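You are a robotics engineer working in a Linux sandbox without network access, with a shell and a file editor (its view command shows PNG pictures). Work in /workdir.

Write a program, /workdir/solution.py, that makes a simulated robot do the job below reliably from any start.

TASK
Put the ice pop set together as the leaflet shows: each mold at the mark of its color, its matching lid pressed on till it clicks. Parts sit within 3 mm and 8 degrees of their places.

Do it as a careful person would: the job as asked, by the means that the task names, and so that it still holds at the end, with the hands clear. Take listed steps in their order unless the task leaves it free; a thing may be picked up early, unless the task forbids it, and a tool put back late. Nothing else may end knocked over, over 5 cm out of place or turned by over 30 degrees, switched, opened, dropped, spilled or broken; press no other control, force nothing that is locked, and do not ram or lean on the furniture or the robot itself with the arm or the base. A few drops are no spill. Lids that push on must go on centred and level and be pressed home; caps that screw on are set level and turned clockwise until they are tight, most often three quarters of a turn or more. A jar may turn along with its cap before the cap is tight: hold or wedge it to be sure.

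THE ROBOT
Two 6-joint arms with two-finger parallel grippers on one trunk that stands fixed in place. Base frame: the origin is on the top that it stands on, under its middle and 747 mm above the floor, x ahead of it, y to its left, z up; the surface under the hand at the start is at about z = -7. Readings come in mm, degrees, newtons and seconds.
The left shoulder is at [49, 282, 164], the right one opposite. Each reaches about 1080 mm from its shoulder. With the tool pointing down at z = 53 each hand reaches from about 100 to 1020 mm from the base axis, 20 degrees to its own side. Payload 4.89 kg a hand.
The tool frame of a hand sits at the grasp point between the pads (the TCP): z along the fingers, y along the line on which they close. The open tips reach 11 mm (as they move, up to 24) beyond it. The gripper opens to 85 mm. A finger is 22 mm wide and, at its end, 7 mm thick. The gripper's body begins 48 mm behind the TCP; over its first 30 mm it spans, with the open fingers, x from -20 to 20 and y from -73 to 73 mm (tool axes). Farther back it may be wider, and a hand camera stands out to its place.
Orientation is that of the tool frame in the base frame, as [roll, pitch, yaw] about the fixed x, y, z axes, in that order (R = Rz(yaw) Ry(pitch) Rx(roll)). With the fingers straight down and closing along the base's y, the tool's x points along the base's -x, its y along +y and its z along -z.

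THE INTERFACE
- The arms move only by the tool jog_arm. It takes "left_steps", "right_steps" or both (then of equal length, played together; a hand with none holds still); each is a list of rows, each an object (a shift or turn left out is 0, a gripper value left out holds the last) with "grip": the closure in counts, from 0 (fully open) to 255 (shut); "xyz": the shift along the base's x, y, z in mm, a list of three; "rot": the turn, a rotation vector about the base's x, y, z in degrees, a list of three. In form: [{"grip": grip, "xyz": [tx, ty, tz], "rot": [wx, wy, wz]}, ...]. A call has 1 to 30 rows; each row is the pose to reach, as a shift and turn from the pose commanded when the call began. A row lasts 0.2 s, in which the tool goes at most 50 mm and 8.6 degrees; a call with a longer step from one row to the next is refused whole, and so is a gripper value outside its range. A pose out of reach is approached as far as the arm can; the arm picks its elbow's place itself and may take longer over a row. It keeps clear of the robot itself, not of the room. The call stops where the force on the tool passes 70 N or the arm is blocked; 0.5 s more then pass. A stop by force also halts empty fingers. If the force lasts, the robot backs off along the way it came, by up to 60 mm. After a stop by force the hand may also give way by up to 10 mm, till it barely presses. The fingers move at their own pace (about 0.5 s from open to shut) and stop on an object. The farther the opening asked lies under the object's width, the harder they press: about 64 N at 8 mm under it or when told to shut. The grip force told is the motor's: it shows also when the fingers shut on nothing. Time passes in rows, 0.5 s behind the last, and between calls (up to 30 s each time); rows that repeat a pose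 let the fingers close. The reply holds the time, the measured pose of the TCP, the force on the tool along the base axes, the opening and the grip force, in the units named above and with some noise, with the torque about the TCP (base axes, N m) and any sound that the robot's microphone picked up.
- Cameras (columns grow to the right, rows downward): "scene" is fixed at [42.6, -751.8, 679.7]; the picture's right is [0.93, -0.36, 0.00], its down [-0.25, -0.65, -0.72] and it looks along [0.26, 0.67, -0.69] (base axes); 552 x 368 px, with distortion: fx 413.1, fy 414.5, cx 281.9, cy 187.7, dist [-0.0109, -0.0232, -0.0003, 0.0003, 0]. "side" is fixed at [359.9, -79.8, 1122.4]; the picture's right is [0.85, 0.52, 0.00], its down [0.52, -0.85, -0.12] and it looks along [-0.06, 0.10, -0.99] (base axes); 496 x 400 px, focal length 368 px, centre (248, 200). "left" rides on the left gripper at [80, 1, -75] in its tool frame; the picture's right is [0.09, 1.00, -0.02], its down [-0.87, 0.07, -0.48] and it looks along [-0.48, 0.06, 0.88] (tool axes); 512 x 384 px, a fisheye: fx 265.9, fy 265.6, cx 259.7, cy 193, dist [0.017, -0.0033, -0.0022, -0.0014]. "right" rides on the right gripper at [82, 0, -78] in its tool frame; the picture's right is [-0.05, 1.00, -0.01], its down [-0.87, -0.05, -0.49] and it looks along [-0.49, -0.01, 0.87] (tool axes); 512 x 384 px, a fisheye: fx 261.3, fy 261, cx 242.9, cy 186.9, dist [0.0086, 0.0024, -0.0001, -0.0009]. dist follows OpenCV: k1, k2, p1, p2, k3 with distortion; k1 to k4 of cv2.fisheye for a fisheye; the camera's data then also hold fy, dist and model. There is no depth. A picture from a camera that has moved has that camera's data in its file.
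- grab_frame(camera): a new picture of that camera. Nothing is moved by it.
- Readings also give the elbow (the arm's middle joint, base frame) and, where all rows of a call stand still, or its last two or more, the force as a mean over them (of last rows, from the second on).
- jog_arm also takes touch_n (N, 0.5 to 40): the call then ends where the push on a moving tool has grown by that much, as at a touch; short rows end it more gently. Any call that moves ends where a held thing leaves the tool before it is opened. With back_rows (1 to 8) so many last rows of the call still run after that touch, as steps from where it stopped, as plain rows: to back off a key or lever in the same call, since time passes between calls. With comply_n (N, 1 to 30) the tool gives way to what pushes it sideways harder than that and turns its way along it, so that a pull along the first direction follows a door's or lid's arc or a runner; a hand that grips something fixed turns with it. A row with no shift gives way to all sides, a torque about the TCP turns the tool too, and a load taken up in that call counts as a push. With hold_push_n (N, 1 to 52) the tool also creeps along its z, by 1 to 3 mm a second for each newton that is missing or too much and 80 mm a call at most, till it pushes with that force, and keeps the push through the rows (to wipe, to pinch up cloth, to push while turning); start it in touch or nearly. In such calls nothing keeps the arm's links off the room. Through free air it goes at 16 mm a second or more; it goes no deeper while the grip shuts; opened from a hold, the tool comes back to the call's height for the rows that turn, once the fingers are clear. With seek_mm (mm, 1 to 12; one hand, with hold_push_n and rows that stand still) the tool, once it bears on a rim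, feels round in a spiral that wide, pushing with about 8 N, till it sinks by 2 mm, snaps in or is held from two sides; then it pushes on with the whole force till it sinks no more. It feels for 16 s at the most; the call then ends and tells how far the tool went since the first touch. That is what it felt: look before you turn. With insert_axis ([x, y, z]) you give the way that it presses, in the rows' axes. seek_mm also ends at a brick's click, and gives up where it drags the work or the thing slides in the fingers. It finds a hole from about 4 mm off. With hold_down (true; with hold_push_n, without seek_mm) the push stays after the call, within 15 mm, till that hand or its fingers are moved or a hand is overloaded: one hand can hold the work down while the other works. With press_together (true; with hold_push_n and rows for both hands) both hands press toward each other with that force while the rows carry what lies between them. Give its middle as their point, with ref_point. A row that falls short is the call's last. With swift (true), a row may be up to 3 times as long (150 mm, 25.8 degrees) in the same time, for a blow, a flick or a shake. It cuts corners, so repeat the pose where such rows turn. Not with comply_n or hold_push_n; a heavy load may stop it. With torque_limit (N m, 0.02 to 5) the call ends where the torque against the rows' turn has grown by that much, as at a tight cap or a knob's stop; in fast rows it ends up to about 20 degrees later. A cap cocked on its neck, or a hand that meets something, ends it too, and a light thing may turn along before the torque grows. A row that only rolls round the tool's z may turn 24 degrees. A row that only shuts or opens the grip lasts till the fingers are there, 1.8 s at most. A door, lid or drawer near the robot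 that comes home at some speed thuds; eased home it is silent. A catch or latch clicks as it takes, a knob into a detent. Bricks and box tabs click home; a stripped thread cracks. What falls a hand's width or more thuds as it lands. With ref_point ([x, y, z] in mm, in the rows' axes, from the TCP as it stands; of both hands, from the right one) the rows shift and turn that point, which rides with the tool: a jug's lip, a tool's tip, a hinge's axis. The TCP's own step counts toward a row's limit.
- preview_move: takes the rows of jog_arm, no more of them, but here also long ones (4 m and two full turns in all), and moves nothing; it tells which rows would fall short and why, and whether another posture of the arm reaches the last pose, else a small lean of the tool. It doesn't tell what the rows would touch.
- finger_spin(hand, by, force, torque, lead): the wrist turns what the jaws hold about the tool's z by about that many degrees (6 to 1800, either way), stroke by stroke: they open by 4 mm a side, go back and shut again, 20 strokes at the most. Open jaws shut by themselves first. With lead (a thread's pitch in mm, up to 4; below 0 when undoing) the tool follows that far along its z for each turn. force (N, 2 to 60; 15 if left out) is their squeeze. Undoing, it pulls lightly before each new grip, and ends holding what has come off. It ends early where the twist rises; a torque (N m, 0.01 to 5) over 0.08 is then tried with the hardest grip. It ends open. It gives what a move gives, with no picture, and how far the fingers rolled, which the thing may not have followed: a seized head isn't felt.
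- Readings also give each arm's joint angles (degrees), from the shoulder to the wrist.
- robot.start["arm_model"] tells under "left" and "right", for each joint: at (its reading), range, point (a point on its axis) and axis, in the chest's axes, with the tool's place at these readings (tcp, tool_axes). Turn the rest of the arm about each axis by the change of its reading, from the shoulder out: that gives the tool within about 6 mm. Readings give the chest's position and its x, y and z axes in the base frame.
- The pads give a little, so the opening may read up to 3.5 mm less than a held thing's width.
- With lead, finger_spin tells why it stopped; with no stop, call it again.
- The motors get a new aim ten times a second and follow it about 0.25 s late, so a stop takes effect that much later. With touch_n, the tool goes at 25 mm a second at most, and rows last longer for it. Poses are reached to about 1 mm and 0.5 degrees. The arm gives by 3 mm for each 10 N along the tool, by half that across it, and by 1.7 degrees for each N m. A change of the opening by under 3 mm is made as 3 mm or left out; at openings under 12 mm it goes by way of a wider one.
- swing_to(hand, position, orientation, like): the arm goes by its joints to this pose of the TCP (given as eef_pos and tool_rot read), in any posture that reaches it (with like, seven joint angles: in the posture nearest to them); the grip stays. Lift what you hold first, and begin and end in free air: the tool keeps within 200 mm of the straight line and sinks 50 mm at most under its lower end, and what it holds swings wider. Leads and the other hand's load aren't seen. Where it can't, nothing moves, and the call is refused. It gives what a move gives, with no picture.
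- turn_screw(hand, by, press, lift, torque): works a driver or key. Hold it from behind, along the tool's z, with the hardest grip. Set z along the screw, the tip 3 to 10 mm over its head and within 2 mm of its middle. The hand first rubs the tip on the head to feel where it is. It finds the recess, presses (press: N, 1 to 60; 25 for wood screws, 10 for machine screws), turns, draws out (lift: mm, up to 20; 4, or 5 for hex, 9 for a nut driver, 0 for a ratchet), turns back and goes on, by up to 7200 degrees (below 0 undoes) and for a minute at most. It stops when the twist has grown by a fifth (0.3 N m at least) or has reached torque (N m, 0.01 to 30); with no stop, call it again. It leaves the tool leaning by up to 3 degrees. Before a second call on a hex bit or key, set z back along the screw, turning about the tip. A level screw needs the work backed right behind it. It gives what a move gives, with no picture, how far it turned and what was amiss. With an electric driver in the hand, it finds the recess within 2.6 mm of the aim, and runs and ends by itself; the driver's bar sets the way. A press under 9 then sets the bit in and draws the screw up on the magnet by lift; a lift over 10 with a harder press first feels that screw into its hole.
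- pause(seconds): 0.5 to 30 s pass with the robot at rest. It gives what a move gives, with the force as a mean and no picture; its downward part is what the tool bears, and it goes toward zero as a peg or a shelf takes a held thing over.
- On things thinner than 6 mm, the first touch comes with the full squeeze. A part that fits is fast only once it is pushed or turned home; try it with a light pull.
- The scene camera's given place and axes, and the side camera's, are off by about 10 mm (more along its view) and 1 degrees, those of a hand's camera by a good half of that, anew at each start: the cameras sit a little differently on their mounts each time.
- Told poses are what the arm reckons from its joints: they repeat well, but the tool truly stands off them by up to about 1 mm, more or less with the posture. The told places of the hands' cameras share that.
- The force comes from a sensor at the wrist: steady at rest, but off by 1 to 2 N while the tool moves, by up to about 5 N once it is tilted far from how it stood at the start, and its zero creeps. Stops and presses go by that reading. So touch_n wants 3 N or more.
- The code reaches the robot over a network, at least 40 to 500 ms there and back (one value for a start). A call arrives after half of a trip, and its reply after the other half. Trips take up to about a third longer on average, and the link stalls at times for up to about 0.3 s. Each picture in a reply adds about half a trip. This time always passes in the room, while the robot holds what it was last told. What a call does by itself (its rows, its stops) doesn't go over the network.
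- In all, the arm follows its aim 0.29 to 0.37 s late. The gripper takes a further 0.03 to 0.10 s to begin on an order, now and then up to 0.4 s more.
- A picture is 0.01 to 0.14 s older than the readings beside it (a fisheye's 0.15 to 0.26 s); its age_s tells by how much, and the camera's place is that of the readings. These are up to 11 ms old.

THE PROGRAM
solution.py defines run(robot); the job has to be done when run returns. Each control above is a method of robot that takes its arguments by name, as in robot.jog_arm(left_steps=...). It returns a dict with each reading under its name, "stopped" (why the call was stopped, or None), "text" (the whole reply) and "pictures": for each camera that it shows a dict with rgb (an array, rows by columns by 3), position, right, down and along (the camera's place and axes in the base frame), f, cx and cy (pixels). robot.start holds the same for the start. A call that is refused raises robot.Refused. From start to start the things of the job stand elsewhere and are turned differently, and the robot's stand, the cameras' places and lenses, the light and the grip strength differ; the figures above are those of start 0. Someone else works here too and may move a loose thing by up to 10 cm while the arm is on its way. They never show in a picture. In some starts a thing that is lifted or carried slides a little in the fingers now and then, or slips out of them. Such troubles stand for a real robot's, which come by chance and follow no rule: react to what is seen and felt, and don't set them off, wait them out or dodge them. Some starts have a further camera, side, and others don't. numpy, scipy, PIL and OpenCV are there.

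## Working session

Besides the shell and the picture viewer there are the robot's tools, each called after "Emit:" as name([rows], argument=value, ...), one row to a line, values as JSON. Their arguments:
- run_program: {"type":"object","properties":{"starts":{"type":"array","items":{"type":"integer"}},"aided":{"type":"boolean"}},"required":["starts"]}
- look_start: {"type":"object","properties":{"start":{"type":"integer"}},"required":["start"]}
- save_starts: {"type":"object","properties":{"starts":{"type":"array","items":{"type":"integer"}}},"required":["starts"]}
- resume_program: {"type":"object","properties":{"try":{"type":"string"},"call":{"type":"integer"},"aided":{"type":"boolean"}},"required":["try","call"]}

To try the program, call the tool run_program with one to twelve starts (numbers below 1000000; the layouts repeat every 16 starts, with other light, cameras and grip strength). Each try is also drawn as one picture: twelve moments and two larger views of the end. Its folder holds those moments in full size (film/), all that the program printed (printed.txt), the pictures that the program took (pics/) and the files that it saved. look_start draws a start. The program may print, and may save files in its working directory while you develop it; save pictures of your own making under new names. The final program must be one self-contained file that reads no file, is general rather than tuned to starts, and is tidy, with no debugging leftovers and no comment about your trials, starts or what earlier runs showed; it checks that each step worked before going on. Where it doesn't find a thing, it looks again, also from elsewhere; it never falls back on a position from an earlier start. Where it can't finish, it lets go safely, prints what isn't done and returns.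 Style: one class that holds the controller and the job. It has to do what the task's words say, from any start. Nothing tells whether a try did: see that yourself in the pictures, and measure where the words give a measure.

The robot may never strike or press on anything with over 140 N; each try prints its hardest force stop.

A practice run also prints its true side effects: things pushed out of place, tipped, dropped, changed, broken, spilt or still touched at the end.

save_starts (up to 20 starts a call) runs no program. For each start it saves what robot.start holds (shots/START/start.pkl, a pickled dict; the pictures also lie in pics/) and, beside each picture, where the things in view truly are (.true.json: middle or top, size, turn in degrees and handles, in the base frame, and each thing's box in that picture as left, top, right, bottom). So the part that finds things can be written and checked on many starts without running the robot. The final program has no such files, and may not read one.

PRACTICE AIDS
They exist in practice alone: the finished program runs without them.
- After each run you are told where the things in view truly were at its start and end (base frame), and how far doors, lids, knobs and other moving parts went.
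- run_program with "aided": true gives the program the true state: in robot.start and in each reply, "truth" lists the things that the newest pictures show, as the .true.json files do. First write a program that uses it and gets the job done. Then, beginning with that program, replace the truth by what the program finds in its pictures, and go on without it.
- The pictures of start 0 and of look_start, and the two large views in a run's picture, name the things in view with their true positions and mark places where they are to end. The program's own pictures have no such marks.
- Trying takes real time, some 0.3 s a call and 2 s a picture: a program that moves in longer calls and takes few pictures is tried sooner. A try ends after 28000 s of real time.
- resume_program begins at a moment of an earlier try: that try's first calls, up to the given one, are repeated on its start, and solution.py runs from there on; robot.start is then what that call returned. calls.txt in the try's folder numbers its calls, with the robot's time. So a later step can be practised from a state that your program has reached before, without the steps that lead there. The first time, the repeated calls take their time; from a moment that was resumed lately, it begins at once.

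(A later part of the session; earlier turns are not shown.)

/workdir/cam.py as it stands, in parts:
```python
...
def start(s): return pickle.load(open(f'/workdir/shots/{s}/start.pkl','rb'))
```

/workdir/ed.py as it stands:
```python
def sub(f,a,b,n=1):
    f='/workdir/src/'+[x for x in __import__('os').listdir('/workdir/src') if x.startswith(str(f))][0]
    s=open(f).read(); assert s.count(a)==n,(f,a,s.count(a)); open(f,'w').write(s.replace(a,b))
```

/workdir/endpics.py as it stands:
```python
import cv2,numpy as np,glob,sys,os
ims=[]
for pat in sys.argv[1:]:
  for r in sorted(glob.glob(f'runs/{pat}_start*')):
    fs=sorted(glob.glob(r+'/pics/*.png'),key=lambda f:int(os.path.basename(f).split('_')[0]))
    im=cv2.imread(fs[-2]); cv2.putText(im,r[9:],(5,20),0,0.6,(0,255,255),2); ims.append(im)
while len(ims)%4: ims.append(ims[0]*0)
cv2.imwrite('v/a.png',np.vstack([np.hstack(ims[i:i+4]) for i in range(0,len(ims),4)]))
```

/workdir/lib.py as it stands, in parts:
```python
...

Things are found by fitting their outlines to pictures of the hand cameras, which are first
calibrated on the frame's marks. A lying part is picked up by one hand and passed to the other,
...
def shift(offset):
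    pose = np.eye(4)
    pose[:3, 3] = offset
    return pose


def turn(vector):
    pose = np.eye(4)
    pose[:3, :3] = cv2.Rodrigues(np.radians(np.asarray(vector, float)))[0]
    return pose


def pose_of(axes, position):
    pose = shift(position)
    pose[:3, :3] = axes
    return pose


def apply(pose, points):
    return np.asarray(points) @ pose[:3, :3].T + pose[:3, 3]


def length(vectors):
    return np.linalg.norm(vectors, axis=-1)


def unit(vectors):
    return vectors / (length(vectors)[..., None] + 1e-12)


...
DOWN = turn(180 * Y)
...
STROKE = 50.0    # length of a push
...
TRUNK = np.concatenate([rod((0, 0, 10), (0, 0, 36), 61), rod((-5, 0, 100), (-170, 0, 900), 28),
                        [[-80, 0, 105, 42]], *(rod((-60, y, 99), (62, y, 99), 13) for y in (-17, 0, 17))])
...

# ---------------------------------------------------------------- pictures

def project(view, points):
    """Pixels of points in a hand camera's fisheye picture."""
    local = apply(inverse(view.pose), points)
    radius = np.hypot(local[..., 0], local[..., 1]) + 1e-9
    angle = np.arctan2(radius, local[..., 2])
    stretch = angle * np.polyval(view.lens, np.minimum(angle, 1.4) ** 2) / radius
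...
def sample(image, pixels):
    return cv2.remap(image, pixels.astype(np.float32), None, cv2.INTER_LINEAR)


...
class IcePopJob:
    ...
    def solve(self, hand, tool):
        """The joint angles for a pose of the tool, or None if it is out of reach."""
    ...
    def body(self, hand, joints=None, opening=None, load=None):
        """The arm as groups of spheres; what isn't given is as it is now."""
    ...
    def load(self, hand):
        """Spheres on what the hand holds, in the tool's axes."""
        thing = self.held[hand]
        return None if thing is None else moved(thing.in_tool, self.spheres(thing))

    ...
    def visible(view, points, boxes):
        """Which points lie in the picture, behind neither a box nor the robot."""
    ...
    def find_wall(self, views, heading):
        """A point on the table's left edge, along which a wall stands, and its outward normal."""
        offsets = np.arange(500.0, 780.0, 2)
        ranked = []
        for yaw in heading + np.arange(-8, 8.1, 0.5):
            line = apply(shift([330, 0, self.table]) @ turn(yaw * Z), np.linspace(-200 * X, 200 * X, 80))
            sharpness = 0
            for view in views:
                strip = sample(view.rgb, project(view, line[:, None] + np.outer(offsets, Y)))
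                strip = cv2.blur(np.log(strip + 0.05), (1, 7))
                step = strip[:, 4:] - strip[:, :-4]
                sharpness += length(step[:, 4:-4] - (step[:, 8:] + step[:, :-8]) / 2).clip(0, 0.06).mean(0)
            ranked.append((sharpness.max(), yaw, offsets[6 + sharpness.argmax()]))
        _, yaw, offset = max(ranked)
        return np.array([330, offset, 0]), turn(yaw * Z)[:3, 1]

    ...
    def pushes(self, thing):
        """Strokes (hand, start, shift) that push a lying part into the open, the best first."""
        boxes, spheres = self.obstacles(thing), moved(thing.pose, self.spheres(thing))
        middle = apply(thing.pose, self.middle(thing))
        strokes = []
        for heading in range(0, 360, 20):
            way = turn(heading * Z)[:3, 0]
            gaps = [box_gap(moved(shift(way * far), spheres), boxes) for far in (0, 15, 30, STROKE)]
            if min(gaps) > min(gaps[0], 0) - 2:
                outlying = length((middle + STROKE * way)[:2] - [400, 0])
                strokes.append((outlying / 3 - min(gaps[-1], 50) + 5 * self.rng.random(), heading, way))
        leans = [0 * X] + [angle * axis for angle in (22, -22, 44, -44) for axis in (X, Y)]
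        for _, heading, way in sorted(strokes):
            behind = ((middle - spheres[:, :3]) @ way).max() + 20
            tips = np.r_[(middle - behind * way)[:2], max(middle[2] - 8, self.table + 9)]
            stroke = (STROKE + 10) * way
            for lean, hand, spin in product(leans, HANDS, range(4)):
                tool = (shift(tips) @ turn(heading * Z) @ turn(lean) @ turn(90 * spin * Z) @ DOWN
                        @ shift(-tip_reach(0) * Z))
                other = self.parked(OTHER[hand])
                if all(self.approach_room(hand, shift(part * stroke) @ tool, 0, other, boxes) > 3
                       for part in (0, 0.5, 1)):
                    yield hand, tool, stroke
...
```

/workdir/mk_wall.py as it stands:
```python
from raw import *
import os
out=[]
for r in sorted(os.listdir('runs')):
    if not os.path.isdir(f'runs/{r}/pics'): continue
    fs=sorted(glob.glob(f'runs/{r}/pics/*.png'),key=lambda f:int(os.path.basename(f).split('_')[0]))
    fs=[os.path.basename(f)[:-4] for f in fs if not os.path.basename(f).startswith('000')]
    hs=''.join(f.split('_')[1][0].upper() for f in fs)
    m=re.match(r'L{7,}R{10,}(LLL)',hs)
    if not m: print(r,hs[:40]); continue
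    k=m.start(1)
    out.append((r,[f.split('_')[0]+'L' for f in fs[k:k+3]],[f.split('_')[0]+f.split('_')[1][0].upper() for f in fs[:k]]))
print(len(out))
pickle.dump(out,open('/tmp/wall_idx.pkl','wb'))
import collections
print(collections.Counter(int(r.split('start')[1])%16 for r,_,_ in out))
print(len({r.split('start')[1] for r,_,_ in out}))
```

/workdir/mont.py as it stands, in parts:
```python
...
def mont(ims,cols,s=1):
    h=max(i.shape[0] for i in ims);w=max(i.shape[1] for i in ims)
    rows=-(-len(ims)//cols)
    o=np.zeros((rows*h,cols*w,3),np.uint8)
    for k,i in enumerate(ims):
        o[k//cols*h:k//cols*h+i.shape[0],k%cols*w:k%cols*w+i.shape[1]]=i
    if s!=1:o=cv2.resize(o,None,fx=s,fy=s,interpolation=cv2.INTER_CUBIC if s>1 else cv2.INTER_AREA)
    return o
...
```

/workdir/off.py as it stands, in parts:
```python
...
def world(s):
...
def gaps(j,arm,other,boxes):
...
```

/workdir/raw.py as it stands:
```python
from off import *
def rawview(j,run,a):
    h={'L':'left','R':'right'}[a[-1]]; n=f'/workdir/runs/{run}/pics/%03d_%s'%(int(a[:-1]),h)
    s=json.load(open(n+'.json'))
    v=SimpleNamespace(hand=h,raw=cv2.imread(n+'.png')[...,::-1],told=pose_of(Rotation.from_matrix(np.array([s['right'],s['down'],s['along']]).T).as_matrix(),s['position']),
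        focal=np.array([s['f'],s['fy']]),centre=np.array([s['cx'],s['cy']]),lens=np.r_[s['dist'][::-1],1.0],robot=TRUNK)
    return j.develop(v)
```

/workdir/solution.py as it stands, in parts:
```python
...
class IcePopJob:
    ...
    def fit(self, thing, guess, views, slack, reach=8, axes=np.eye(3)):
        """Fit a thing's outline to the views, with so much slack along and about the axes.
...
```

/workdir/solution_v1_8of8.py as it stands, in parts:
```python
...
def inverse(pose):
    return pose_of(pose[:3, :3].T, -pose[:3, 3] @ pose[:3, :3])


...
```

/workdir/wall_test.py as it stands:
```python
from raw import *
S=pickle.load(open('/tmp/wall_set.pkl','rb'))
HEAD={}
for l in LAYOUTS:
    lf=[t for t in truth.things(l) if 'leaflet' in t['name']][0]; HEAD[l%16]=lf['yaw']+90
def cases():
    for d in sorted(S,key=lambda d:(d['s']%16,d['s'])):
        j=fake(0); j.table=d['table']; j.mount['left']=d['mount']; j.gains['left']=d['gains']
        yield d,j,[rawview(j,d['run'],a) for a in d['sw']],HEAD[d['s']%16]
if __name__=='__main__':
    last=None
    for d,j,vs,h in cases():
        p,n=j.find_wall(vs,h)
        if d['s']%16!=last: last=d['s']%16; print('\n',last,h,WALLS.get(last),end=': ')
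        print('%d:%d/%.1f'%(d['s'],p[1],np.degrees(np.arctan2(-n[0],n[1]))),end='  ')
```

View /workdir/v/a.png

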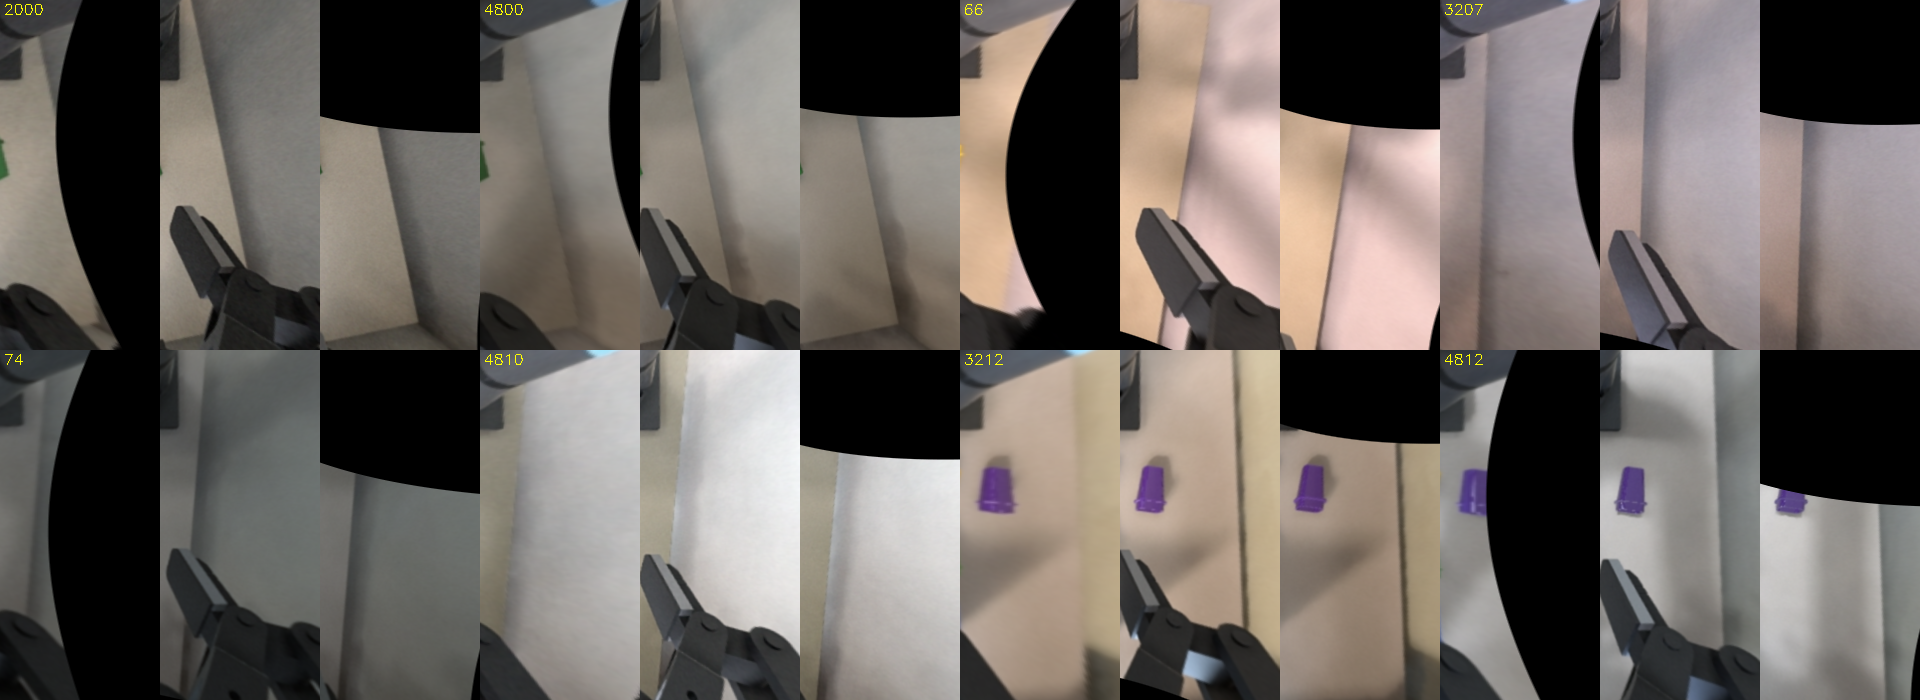

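```bash
cd /workdir && cat > a.py <<'E'
from wall_test import *
def old(self, views, heading):
        offsets = np.arange(500.0, 780.0, 2)
        ranked = []
        for yaw in heading + np.arange(-8, 8.1, 0.5):
            line = apply(shift([330, 0, self.table]) @ turn(yaw * Z), np.linspace(-200 * X, 200 * X, 80))
            sharpness = 0
            for view in views:
                strip = sample(view.rgb, project(view, line[:, None] + np.outer(offsets, Y)))
                strip = cv2.blur(np.log(strip + 0.05), (1, 7))
                step = strip[:, 4:] - strip[:, :-4]
                sharpness += length(step[:, 4:-4] - (step[:, 8:] + step[:, :-8]) / 2).clip(0, 0.06).mean(0)
            ranked += [(s,yaw,o) for s,o in zip(sharpness,offsets[6:])]
        return np.array(ranked)
def new(self, views, heading, clip=0.06):
        offsets, boxes = np.arange(500.0, 780.0, 2), self.boxes(self.things)
        ranked = []
        for yaw in heading + np.arange(-8, 8.1, 0.5):
            line = apply(shift([330, 0, self.table]) @ turn(yaw * Z), np.linspace(-200 * X, 200 * X, 80))
            grid = line[:, None] + np.outer(offsets, Y)
            sharpness = 0
            for view in views:
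                if not hasattr(view,'bare'):
                    view.bare=None
                pix=project(view,grid)
                strip = sample(view.rgb, pix)
                strip = cv2.blur(np.log(strip + 0.05), (1, 7))
                step = strip[:, 4:] - strip[:, :-4]
                seen=self.visible(view,grid[::4,::4].reshape(-1,3),boxes).reshape(20,-1).astype(np.uint8)
                seen=cv2.erode(seen,np.ones((3,5),np.uint8)).repeat(4,0).repeat(4,1)[:,6:-6]
                sharpness += (seen*length(step[:, 4:-4] - (step[:, 8:] + step[:, :-8]) / 2).clip(0, clip)).mean(0)
            ranked += [(s,yaw,o) for s,o in zip(sharpness,offsets[6:])]
        return np.array(ranked)
def new2(self, views, heading, clip=0.06, signed=False):
        along, offsets = np.linspace(-200, 200, 81), np.arange(470.0, 810, 2)
        line = apply(shift([330, 0, self.table]) @ turn(heading * Z), np.outer(along, X))
        grid, boxes, maps = line[:, None] + np.outer(offsets, Y), self.boxes(self.things), []
        for view in views:
            seen = self.visible(view, grid.reshape(-1, 3), boxes).reshape(grid.shape[:2])
            strip = cv2.blur(np.log(sample(view.rgb, project(view, grid)) + 0.05), (1, 7))
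            step = cv2.filter2D(strip, -1, np.array([[.5,0,0,0,-1.5,0,0,0,1.5,0,0,0,-.5]]))
            maps.append((length(step).clip(0, clip) * cv2.erode(seen.astype(np.uint8), np.ones((9, 17))))[...,None]*(unit(step) if signed else 1))
        ranked=[]
        for yaw in np.arange(-8, 8.1, 0.5):
            sh=np.round(along*np.tan(np.radians(yaw))/2).astype(int)
            total=sum(length(np.mean([np.roll(row,-k,0) for row,k in zip(m,sh)],0)) for m in maps)
            ranked += [(s,heading+yaw,o) for s,o in zip(total[21:-21],offsets[21:])]
        return np.array(ranked)
ref={0:612,1:564,2:612,3:598,4:686,5:650,6:603,7:568,8:603,9:648,10:546,11:616,12:713,13:560,14:555,15:635}
res={}
for d,j,vs,h in cases():
    w=world(d['s']%16 if d['s']%16!=2 else 18); j.things=w.things; j.leaflet=w.leaflet; j.scale=w.scale
    for v in vs:
        tool=v.told@inverse(inverse(j.tool('left'))@pose_of(Rotation.from_matrix(np.array([j.robot.start['pictures']['left'][k] for k in('right','down','along')]).T).as_matrix(),j.robot.start['pictures']['left']['position']))
        s0=json.load(open(f"runs/{d['run']}/pics/000_left.json"))
        v.robot=TRUNK
        v.tool=tool
    # exact tool pose: the camera's bracket is the same in all of a run's pictures; start pose has tool DOWN
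    R0=Rotation.from_matrix(np.array([s0['right'],s0['down'],s0['along']]).T).as_matrix()
    cam=pose_of(DOWN[:3,:3].T@R0,[81,0,-77])
    for v in vs:
        q=j.solve('left',v.told@inverse(cam))
        v.robot=np.r_[j.body('left',q,85).whole,TRUNK]
    for name,f in dict(old=old,new2=new2,signed=partial(new2,signed=True),signed12=partial(new2,signed=True,clip=.12)).items():
        t=time.time(); r=f(j,vs,h); t=time.time()-t
        good=np.abs(r[:,2]-ref[d['s']%16])<28
        b=r[r[:,0].argmax()]
        res.setdefault(name,[]).append((r[good,0].max()/r[~good,0].max(),d['s'],b[2]-ref[d['s']%16],b[1]-h,t))
for n,r in res.items():
    r=np.array(sorted(r)); print(n,'ratio pct',np.percentile(r[:,0],[0,5,25,50]),'off sd',r[:,2].std(),r[:,2].min(),r[:,2].max(),'yaw',r[:,3].min(),r[:,3].max(),'t',r[:,4].mean()); print(r[:6,:4].tolist().__repr__()[:0], r[:6,:4].round(2).tolist())
E
time python3 a.py
```

```text
old ratio pct [0.96 1.2  1.46 1.67] off sd 14.901445510955643 -139.0 10.0 yaw -3.0 3.5 t 0.08899410481148577
 [[0.96, 4812.0, -139.0, -1.0], [1.05, 73.0, 4.0, 0.0], [1.13, 47.0, -1.0, 1.0], [1.15, 3205.0, -2.0, 0.5], [1.18, 4827.0, 8.0, 1.0], [1.2, 3.0, -6.0, 2.0]]
new2 ratio pct [1.16 1.45 1.7  1.94] off sd 5.719299722556318 -14.0 14.0 yaw -3.5 3.5 t 0.3425172415185482
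 [[1.16, 27.0, 2.0, 2.5], [1.26, 3212.0, 1.0, 2.0], [1.35, 2012.0, 3.0, 3.5], [1.35, 4811.0, 12.0, 2.0], [1.36, 73.0, -10.0, 0.5], [1.49, 0.0, -2.0, -1.5]]
signed ratio pct [1.22 1.6  2.25 2.88] off sd 5.975779164502843 -14.0 14.0 yaw -2.5 3.5 t 0.33679415570928695
 [[1.22, 27.0, 2.0, 2.5], [1.22, 2012.0, -1.0, 2.0], [1.28, 3212.0, 1.0, 2.0], [1.38, 73.0, -10.0, 0.5], [1.57, 34.0, 6.0, -2.5], [1.61, 4811.0, 14.0, 3.0]]
signed12 ratio pct [1.09 1.55 3.4  4.47] off sd 4.4184297553477645 -14.0 14.0 yaw -2.5 3.5 t 0.3362218902466145
 [[1.09, 27.0, 2.0, 2.5], [1.13, 2012.0, -1.0, 2.0], [1.32, 73.0, -8.0, 1.0], [1.38, 3212.0, 1.0, 2.0], [1.51, 34.0, 2.0, -2.5], [1.57, 4827.0, 4.0, 2.0]]
real	1m47.580s
user	3m0.238s
sys	0m7.972s
```

```bash
cd /workdir && cat >> wall_test.py <<'E'
def full_cases(want=None):
  for d,j,vs,h in cases():
    if want and d['s'] not in want: continue
    w=world(d['s']%16 if d['s']%16!=2 else 18); j.things=w.things; j.leaflet=w.leaflet; j.scale=w.scale
    s0=json.load(open(f"runs/{d['run']}/pics/000_left.json"))
    R0=Rotation.from_matrix(np.array([s0['right'],s0['down'],s0['along']]).T).as_matrix()
    cam=pose_of(DOWN[:3,:3].T@R0,[81,0,-77])
    for v in vs: v.robot=np.r_[j.body('left',j.solve('left',v.told@inverse(cam)),85).whole,TRUNK]
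    yield d,j,vs,h
E
cat > b.py <<'E'
from wall_test import *
ims=[]
for d,self,vs,heading in full_cases([27,2012,3212,73,34,4811]):
        along, offsets = np.linspace(-200, 200, 81), np.arange(470.0, 810, 2)
        line = apply(shift([330, 0, self.table]) @ turn(heading * Z), np.outer(along, X))
        grid, boxes, maps = line[:, None] + np.outer(offsets, Y), self.boxes(self.things), []
        row=[]
        for view in vs:
            seen = self.visible(view, grid.reshape(-1, 3), boxes).reshape(grid.shape[:2])
            im=sample(view.rgb, project(view, grid))
            strip = cv2.blur(np.log(im + 0.05), (1, 7))
            step = cv2.filter2D(strip, -1, np.array([[.5,0,0,0,-1.5,0,0,0,1.5,0,0,0,-.5]]))
            m=(length(step).clip(0, .06) * cv2.erode(seen.astype(np.uint8), np.ones((9, 17))))[...,None]*unit(step)
            row.append(cv2.resize((np.vstack([im,.5+m*10]).clip(0,1)*255).astype(np.uint8)[...,::-1],None,fx=1,fy=2.5,interpolation=0))
        im=np.hstack(row); cv2.putText(im,str(d['s']),(3,14),0,.5,(0,255,255)); ims.append(im)
cv2.imwrite('v/a.png',mont(ims,3))
E
python3 b.py
```

```text
(no output)
```

View /workdir/v/a.png

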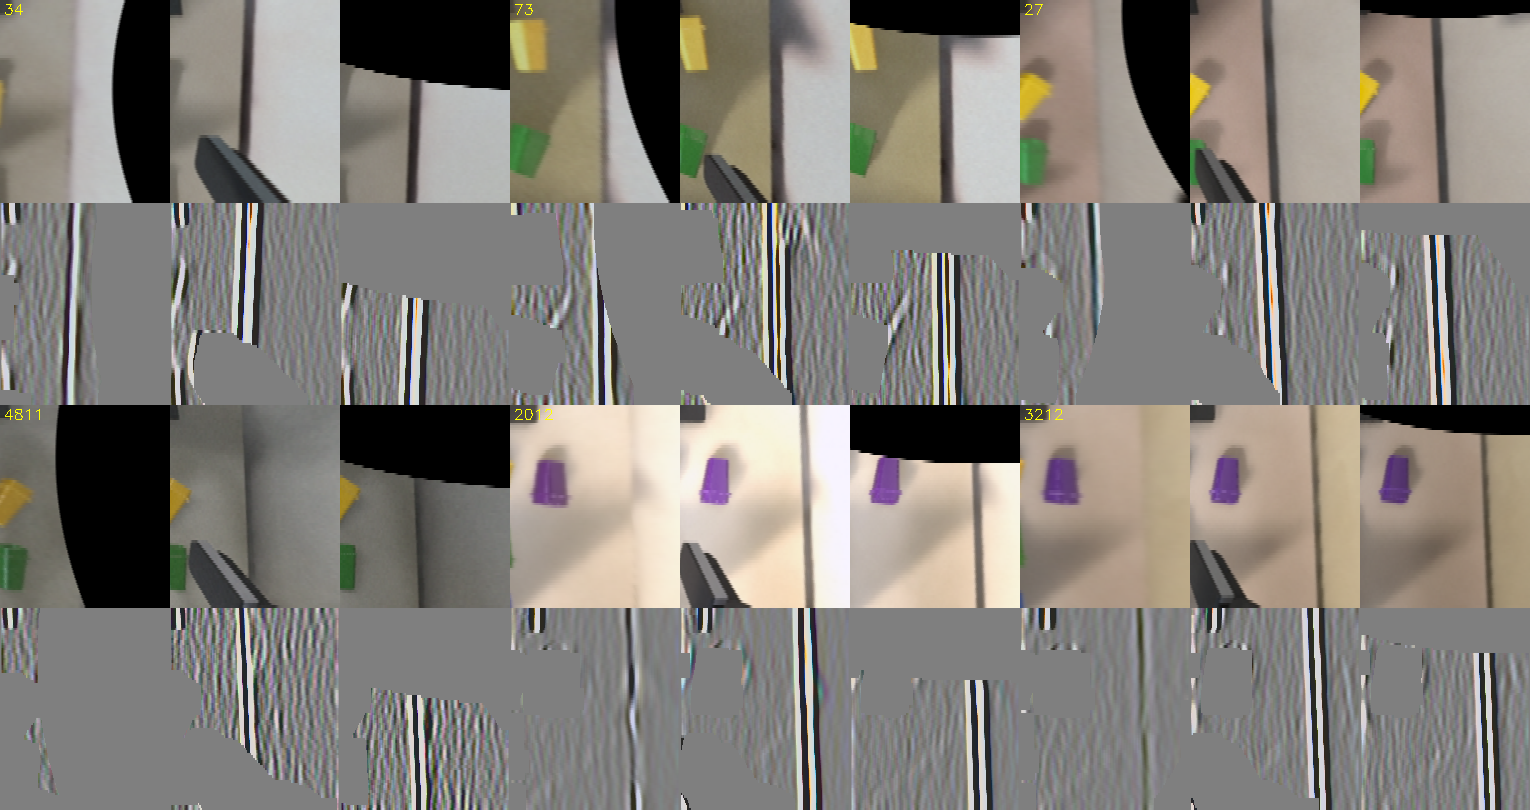

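```bash
cd /workdir && cat > a.py <<'E'
from ed import sub
s=open('src/30_see.py').read()
i=s.index('        offsets = np.arange(500.0, 780.0, 2)'); k=s.index('        _, yaw, offset = max(ranked)')
sub(30,s[i:k],'''        along, offsets = np.linspace(-200, 200, 81), np.arange(470.0, 810.0, 2)
        line = apply(shift([330, 0, self.table]) @ turn(heading * Z), np.outer(along, X))
        grid, boxes = line[:, None] + np.outer(offsets, Y), self.boxes(self.things)
        steps, ranked = [], []
        for view in views:
            seen = self.visible(view, grid.reshape(-1, 3), boxes).reshape(grid.shape[:2])
            seen = cv2.erode(seen.astype(np.uint8), np.ones((9, 17), np.uint8))
            strip = cv2.blur(np.log(sample(view.rgb, project(view, grid)) + 0.05), (1, 7))
            step = cv2.filter2D(strip, -1, SHARP_STEP)
            steps.append(unit(step) * (seen * length(step).clip(0, 0.12))[..., None])
        for yaw in np.arange(-8, 8.1, 0.5):
            columns = np.add.outer(np.round(along * np.radians(yaw) / 2).astype(int), range(15, 155))
            sharpness = sum(length(np.take_along_axis(step, columns[..., None], 1).mean(0))
                            for step in steps)
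            ranked.append((sharpness.max(), heading + yaw, offsets[15 + sharpness.argmax()]))
''')
sub(10,'''# ---------------------------------------------------------------- pictures

''','''# ---------------------------------------------------------------- pictures

# A filter that answers to a sharp step, but not to the soft border of a shadow.
SHARP_STEP = np.array([[1, 0, 0, 0, -3, 0, 0, 0, 3, 0, 0, 0, -1]]) / 2


''')
sub(50,'''            if min(gaps) > min(gaps[0], 0) - 2:
''','''            walled = any(way @ outward > 0.1 and (point - middle) @ outward < 3 * STROKE
                         for point, outward in self.bounds.values())
            if min(gaps) > min(gaps[0], 0) - 2 and not walled:
''')
E
python3 a.py && cat build.sh && ./build.sh && python3 wall_test.py >/dev/null; cat > b.py <<'E'
from wall_test import *
last=None
for d,j,vs,h in full_cases():
        p,n=j.find_wall(vs,h)
        if d['s']%16!=last: last=d['s']%16; print('\n',last,h,WALLS.get(last),end=': ')
        print('%d:%d/%.1f'%(d['s'],p[1],np.degrees(np.arctan2(-n[0],n[1]))),end='  ')
        # with no things known, and a heading that is off
        j.things=[]
        for e in (-3,3):
            q,m=j.find_wall(vs,h+e)
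            if abs(q[1]-p[1])>10: print('[%d]'%q[1],end=' ')
E
grep -c SHARP_STEP lib.py; time python3 b.py
```

```text
#!/bin/bash
# build.sh [test file]: concatenates the sources
cd /workdir
if [ -n "$1" ]; then cat src/[1-8][0-9]_*.py src/dev.py src/$1 > solution.py; else cat src/[1-9][0-9]_*.py > solution.py; fi
cat src/[1-8][0-9]_*.py src/dev.py > lib.py
python3 -m py_compile solution.py
2

 0 12.0 (12, 612): 0:610/11.5  32:610/11.5  64:610/12.0  2000:612/12.0  4800:610/11.5  
 1 -1.0 (1.5, 564): 1:564/1.5  49:564/1.0  81:566/1.0  2001:568/1.0  3201:564/1.0  
 2 -7.0 (-11, 614): 18:616/-9.5  34:614/-9.5  66:616/-9.5  1634:612/-8.5  2002:608/-9.5  3202:608/-9.5  4802:610/-9.0  
 3 -11.0 (-8, 590): 3:602/-9.0  35:600/-8.0  51:594/-8.0  2003:602/-9.0  3203:602/-8.0  
 4 -10.0 (-9.5, 686): 4:684/-10.0  20:686/-10.5  68:688/-10.0  2004:688/-9.5  4804:686/-10.0  
 5 -2.0 (-1, 654): 5:650/-1.5  53:652/-1.0  69:642/-1.0  2005:654/-2.0  3205:650/-1.0  
 6 0.0 None: 6:598/-0.5  22:598/-0.5  38:600/-0.0  54:600/-0.0  2006:602/1.0  4806:608/-0.5  
 7 -2.0 (-1.5, 570): 7:576/-2.5  39:564/-1.5  71:554/-2.0  2007:564/-2.0  3207:564/-2.0  
 8 -2.0 (-0.5, 604): 8:604/-0.0  24:600/-0.5  72:604/-0.5  2008:600/-0.5  4808:606/-0.5  
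 9 -13.0 (-12, 648): 9:650/-12.5  41:648/-12.5  73:640/-12.0  2009:648/-12.0  3209:660/-12.5  
 10 -6.0 None: 26:544/-5.0  42:548/-5.5  58:546/-4.5  74:536/-4.5  2010:546/-5.5  4810:546/-5.0  
 11 -9.0 None: 27:618/-6.5  [636] 43:620/-6.5  75:620/-7.0  2011:620/-7.5  3211:610/-7.5  4811:630/-6.0  4827:620/-7.0  
 12 0.0 (3, 714): 12:716/3.0  28:716/2.0  44:706/2.5  76:714/2.0  2012:712/2.0  3212:714/2.0  4812:708/2.0  
 13 -4.0 (-2, 560): 13:560/-1.5  45:562/-0.5  77:560/-1.0  1645:570/-1.0  1661:560/-1.0  1693:568/-0.5  1725:560/-1.0  2013:572/-1.0  [560] 3213:562/-1.0  4813:562/-1.5  
 14 -5.0 (-4.5, 556): 14:556/-5.5  30:554/-5.5  46:556/-5.0  62:554/-5.5  78:554/-4.5  2014:554/-5.5  4814:560/-5.0  
 15 0.0 None: 31:636/2.0  47:644/1.5  2015:634/2.5  3215:634/2.5  
real	0m49.434s
user	1m27.960s
sys	0m4.980s
```

```bash
cd /workdir && cat > a.py <<'E'
from ed import sub
sub(30,"steps.append(unit(step) * (seen * length(step).clip(0, 0.12))[..., None])","steps.append(step * (seen / (length(step) + 0.15))[..., None])")
E
python3 a.py && ./build.sh && time python3 b.py
```

```text
 0 12.0 (12, 612): 0:610/11.5  32:610/11.5  64:612/12.0  2000:610/12.0  4800:610/11.5  
 1 -1.0 (1.5, 564): 1:564/1.0  49:564/1.0  81:566/1.0  2001:568/1.0  3201:562/1.0  
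 2 -7.0 (-11, 614): 18:616/-9.5  34:614/-9.5  66:608/-9.0  1634:612/-9.0  2002:610/-9.5  3202:608/-9.5  4802:608/-9.0  
 3 -11.0 (-8, 590): 3:602/-8.5  35:600/-8.5  51:602/-8.0  2003:602/-8.5  3203:602/-8.0  
 4 -10.0 (-9.5, 686): 4:686/-10.0  20:686/-10.0  68:688/-10.0  2004:686/-9.5  4804:686/-10.0  
 5 -2.0 (-1, 654): 5:652/-1.5  53:652/-1.5  69:652/-1.5  2005:654/-1.5  3205:650/-1.0  
 6 0.0 None: 6:598/-0.0  22:600/-0.0  38:600/-0.0  54:600/-0.0  2006:600/-0.0  4806:600/-0.0  
 7 -2.0 (-1.5, 570): 7:566/-2.5  39:564/-2.0  71:562/-2.0  2007:564/-2.0  3207:564/-2.0  
 8 -2.0 (-0.5, 604): 8:604/-1.0  24:602/-0.5  72:602/-0.5  2008:602/-0.5  4808:606/-0.5  
 9 -13.0 (-12, 648): 9:650/-12.5  41:648/-12.5  73:650/-12.0  2009:650/-12.5  3209:650/-13.0  
 10 -6.0 None: 26:544/-5.0  42:548/-5.5  58:546/-5.0  74:544/-4.5  2010:546/-5.0  4810:546/-5.0  
 11 -9.0 None: 27:620/-6.5  43:620/-7.0  75:620/-7.0  2011:620/-7.0  3211:622/-7.5  4811:620/-6.5  4827:620/-7.0  
 12 0.0 (3, 714): 12:716/2.5  28:716/2.0  44:716/2.0  76:714/2.0  2012:714/2.0  3212:716/2.0  4812:716/2.0  
 13 -4.0 (-2, 560): 13:560/-1.5  45:560/-0.5  77:560/-1.0  1645:562/-1.0  1661:560/-0.5  1693:558/-1.0  1725:558/-1.0  2013:560/-1.0  3213:562/-1.0  4813:564/-1.0  
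 14 -5.0 (-4.5, 556): 14:556/-5.0  30:556/-5.0  46:554/-5.0  62:556/-5.0  78:554/-5.0  2014:554/-5.0  4814:560/-5.0  
 15 0.0 None: 31:634/2.0  47:636/1.5  2015:634/2.0  3215:634/2.0  
real	0m48.888s
user	1m28.564s
sys	0m5.271s
```

```bash
cd /workdir && cp solution.py solution_v5.py && python3 -m pyflakes solution.py 2>/dev/null; awk 'length>108' solution.py | head; python3 endpics.py 034
```

```text
        return views, max((fit for fit in fits if fit.score > 0.62), key=lambda fit: fit.merit, default=None)
```

View /workdir/v/a.png

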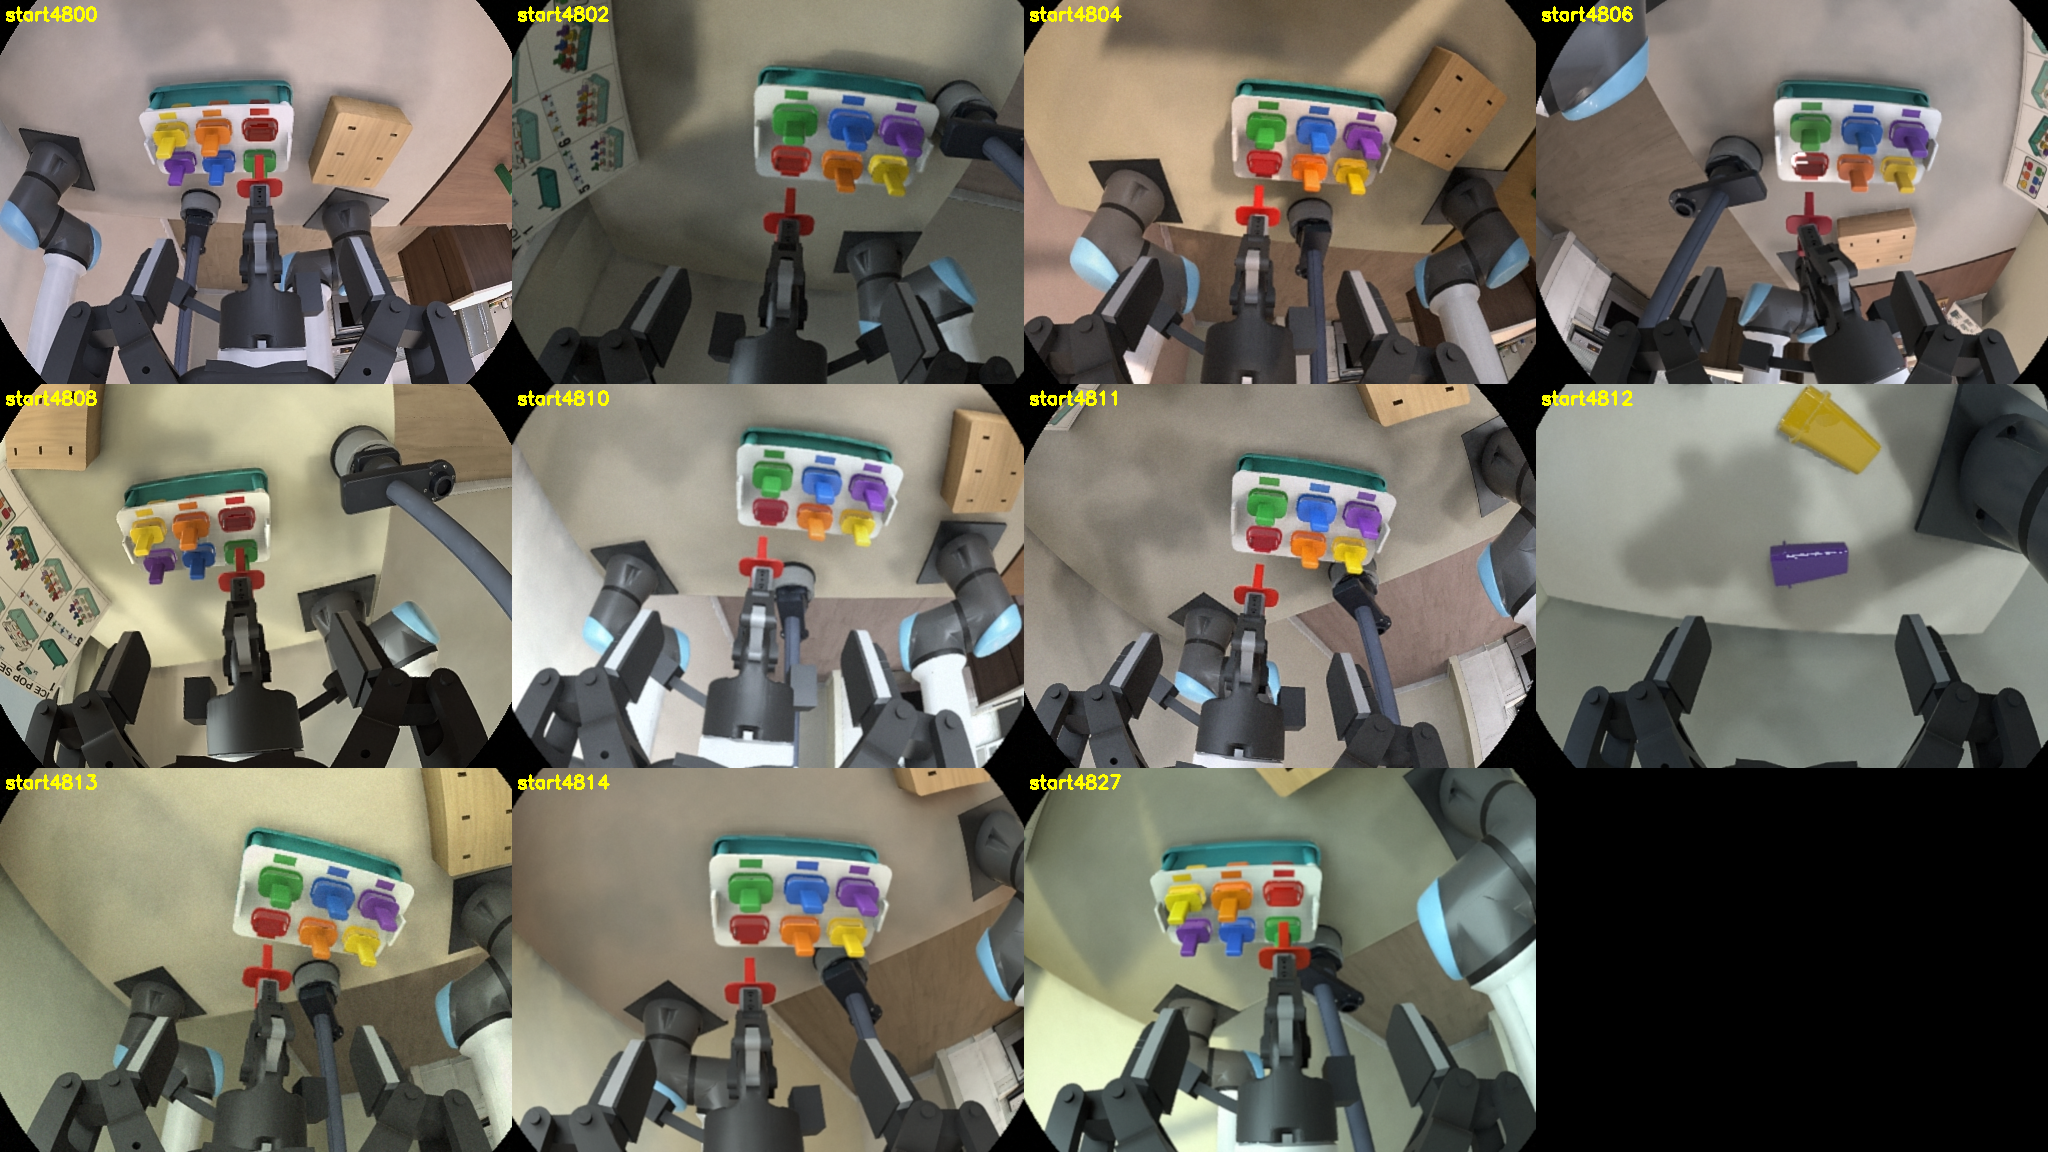

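```bash
cd /workdir && cat > a.py <<'E'
from ed import sub
sub(40,"""        return views, max((fit for fit in fits if fit.score > 0.62), key=lambda fit: fit.merit, default=None)
""","""        good = [fit for fit in fits if fit.score > 0.62]
        return views, max(good, key=lambda fit: fit.merit, default=None)
""")
E
python3 a.py && tail -c 120 src/60_hand.py | cat -A | tail -3 && printf '\n' >> src/60_hand.py && ./build.sh && grep -n -B3 -A1 -- '---- the job' solution.py && cp solution.py solution_v5.py
```

```text
d.pose = self.beneath(thing.pose)$
        thing.pose = self.seat(thing)$
        thing.seated = self.stand.seated = True$
1586-        thing.pose = self.seat(thing)
1587-        thing.seated = self.stand.seated = True
1588-
1589:    # ------------------------------------------------------------ the job
1590-
```

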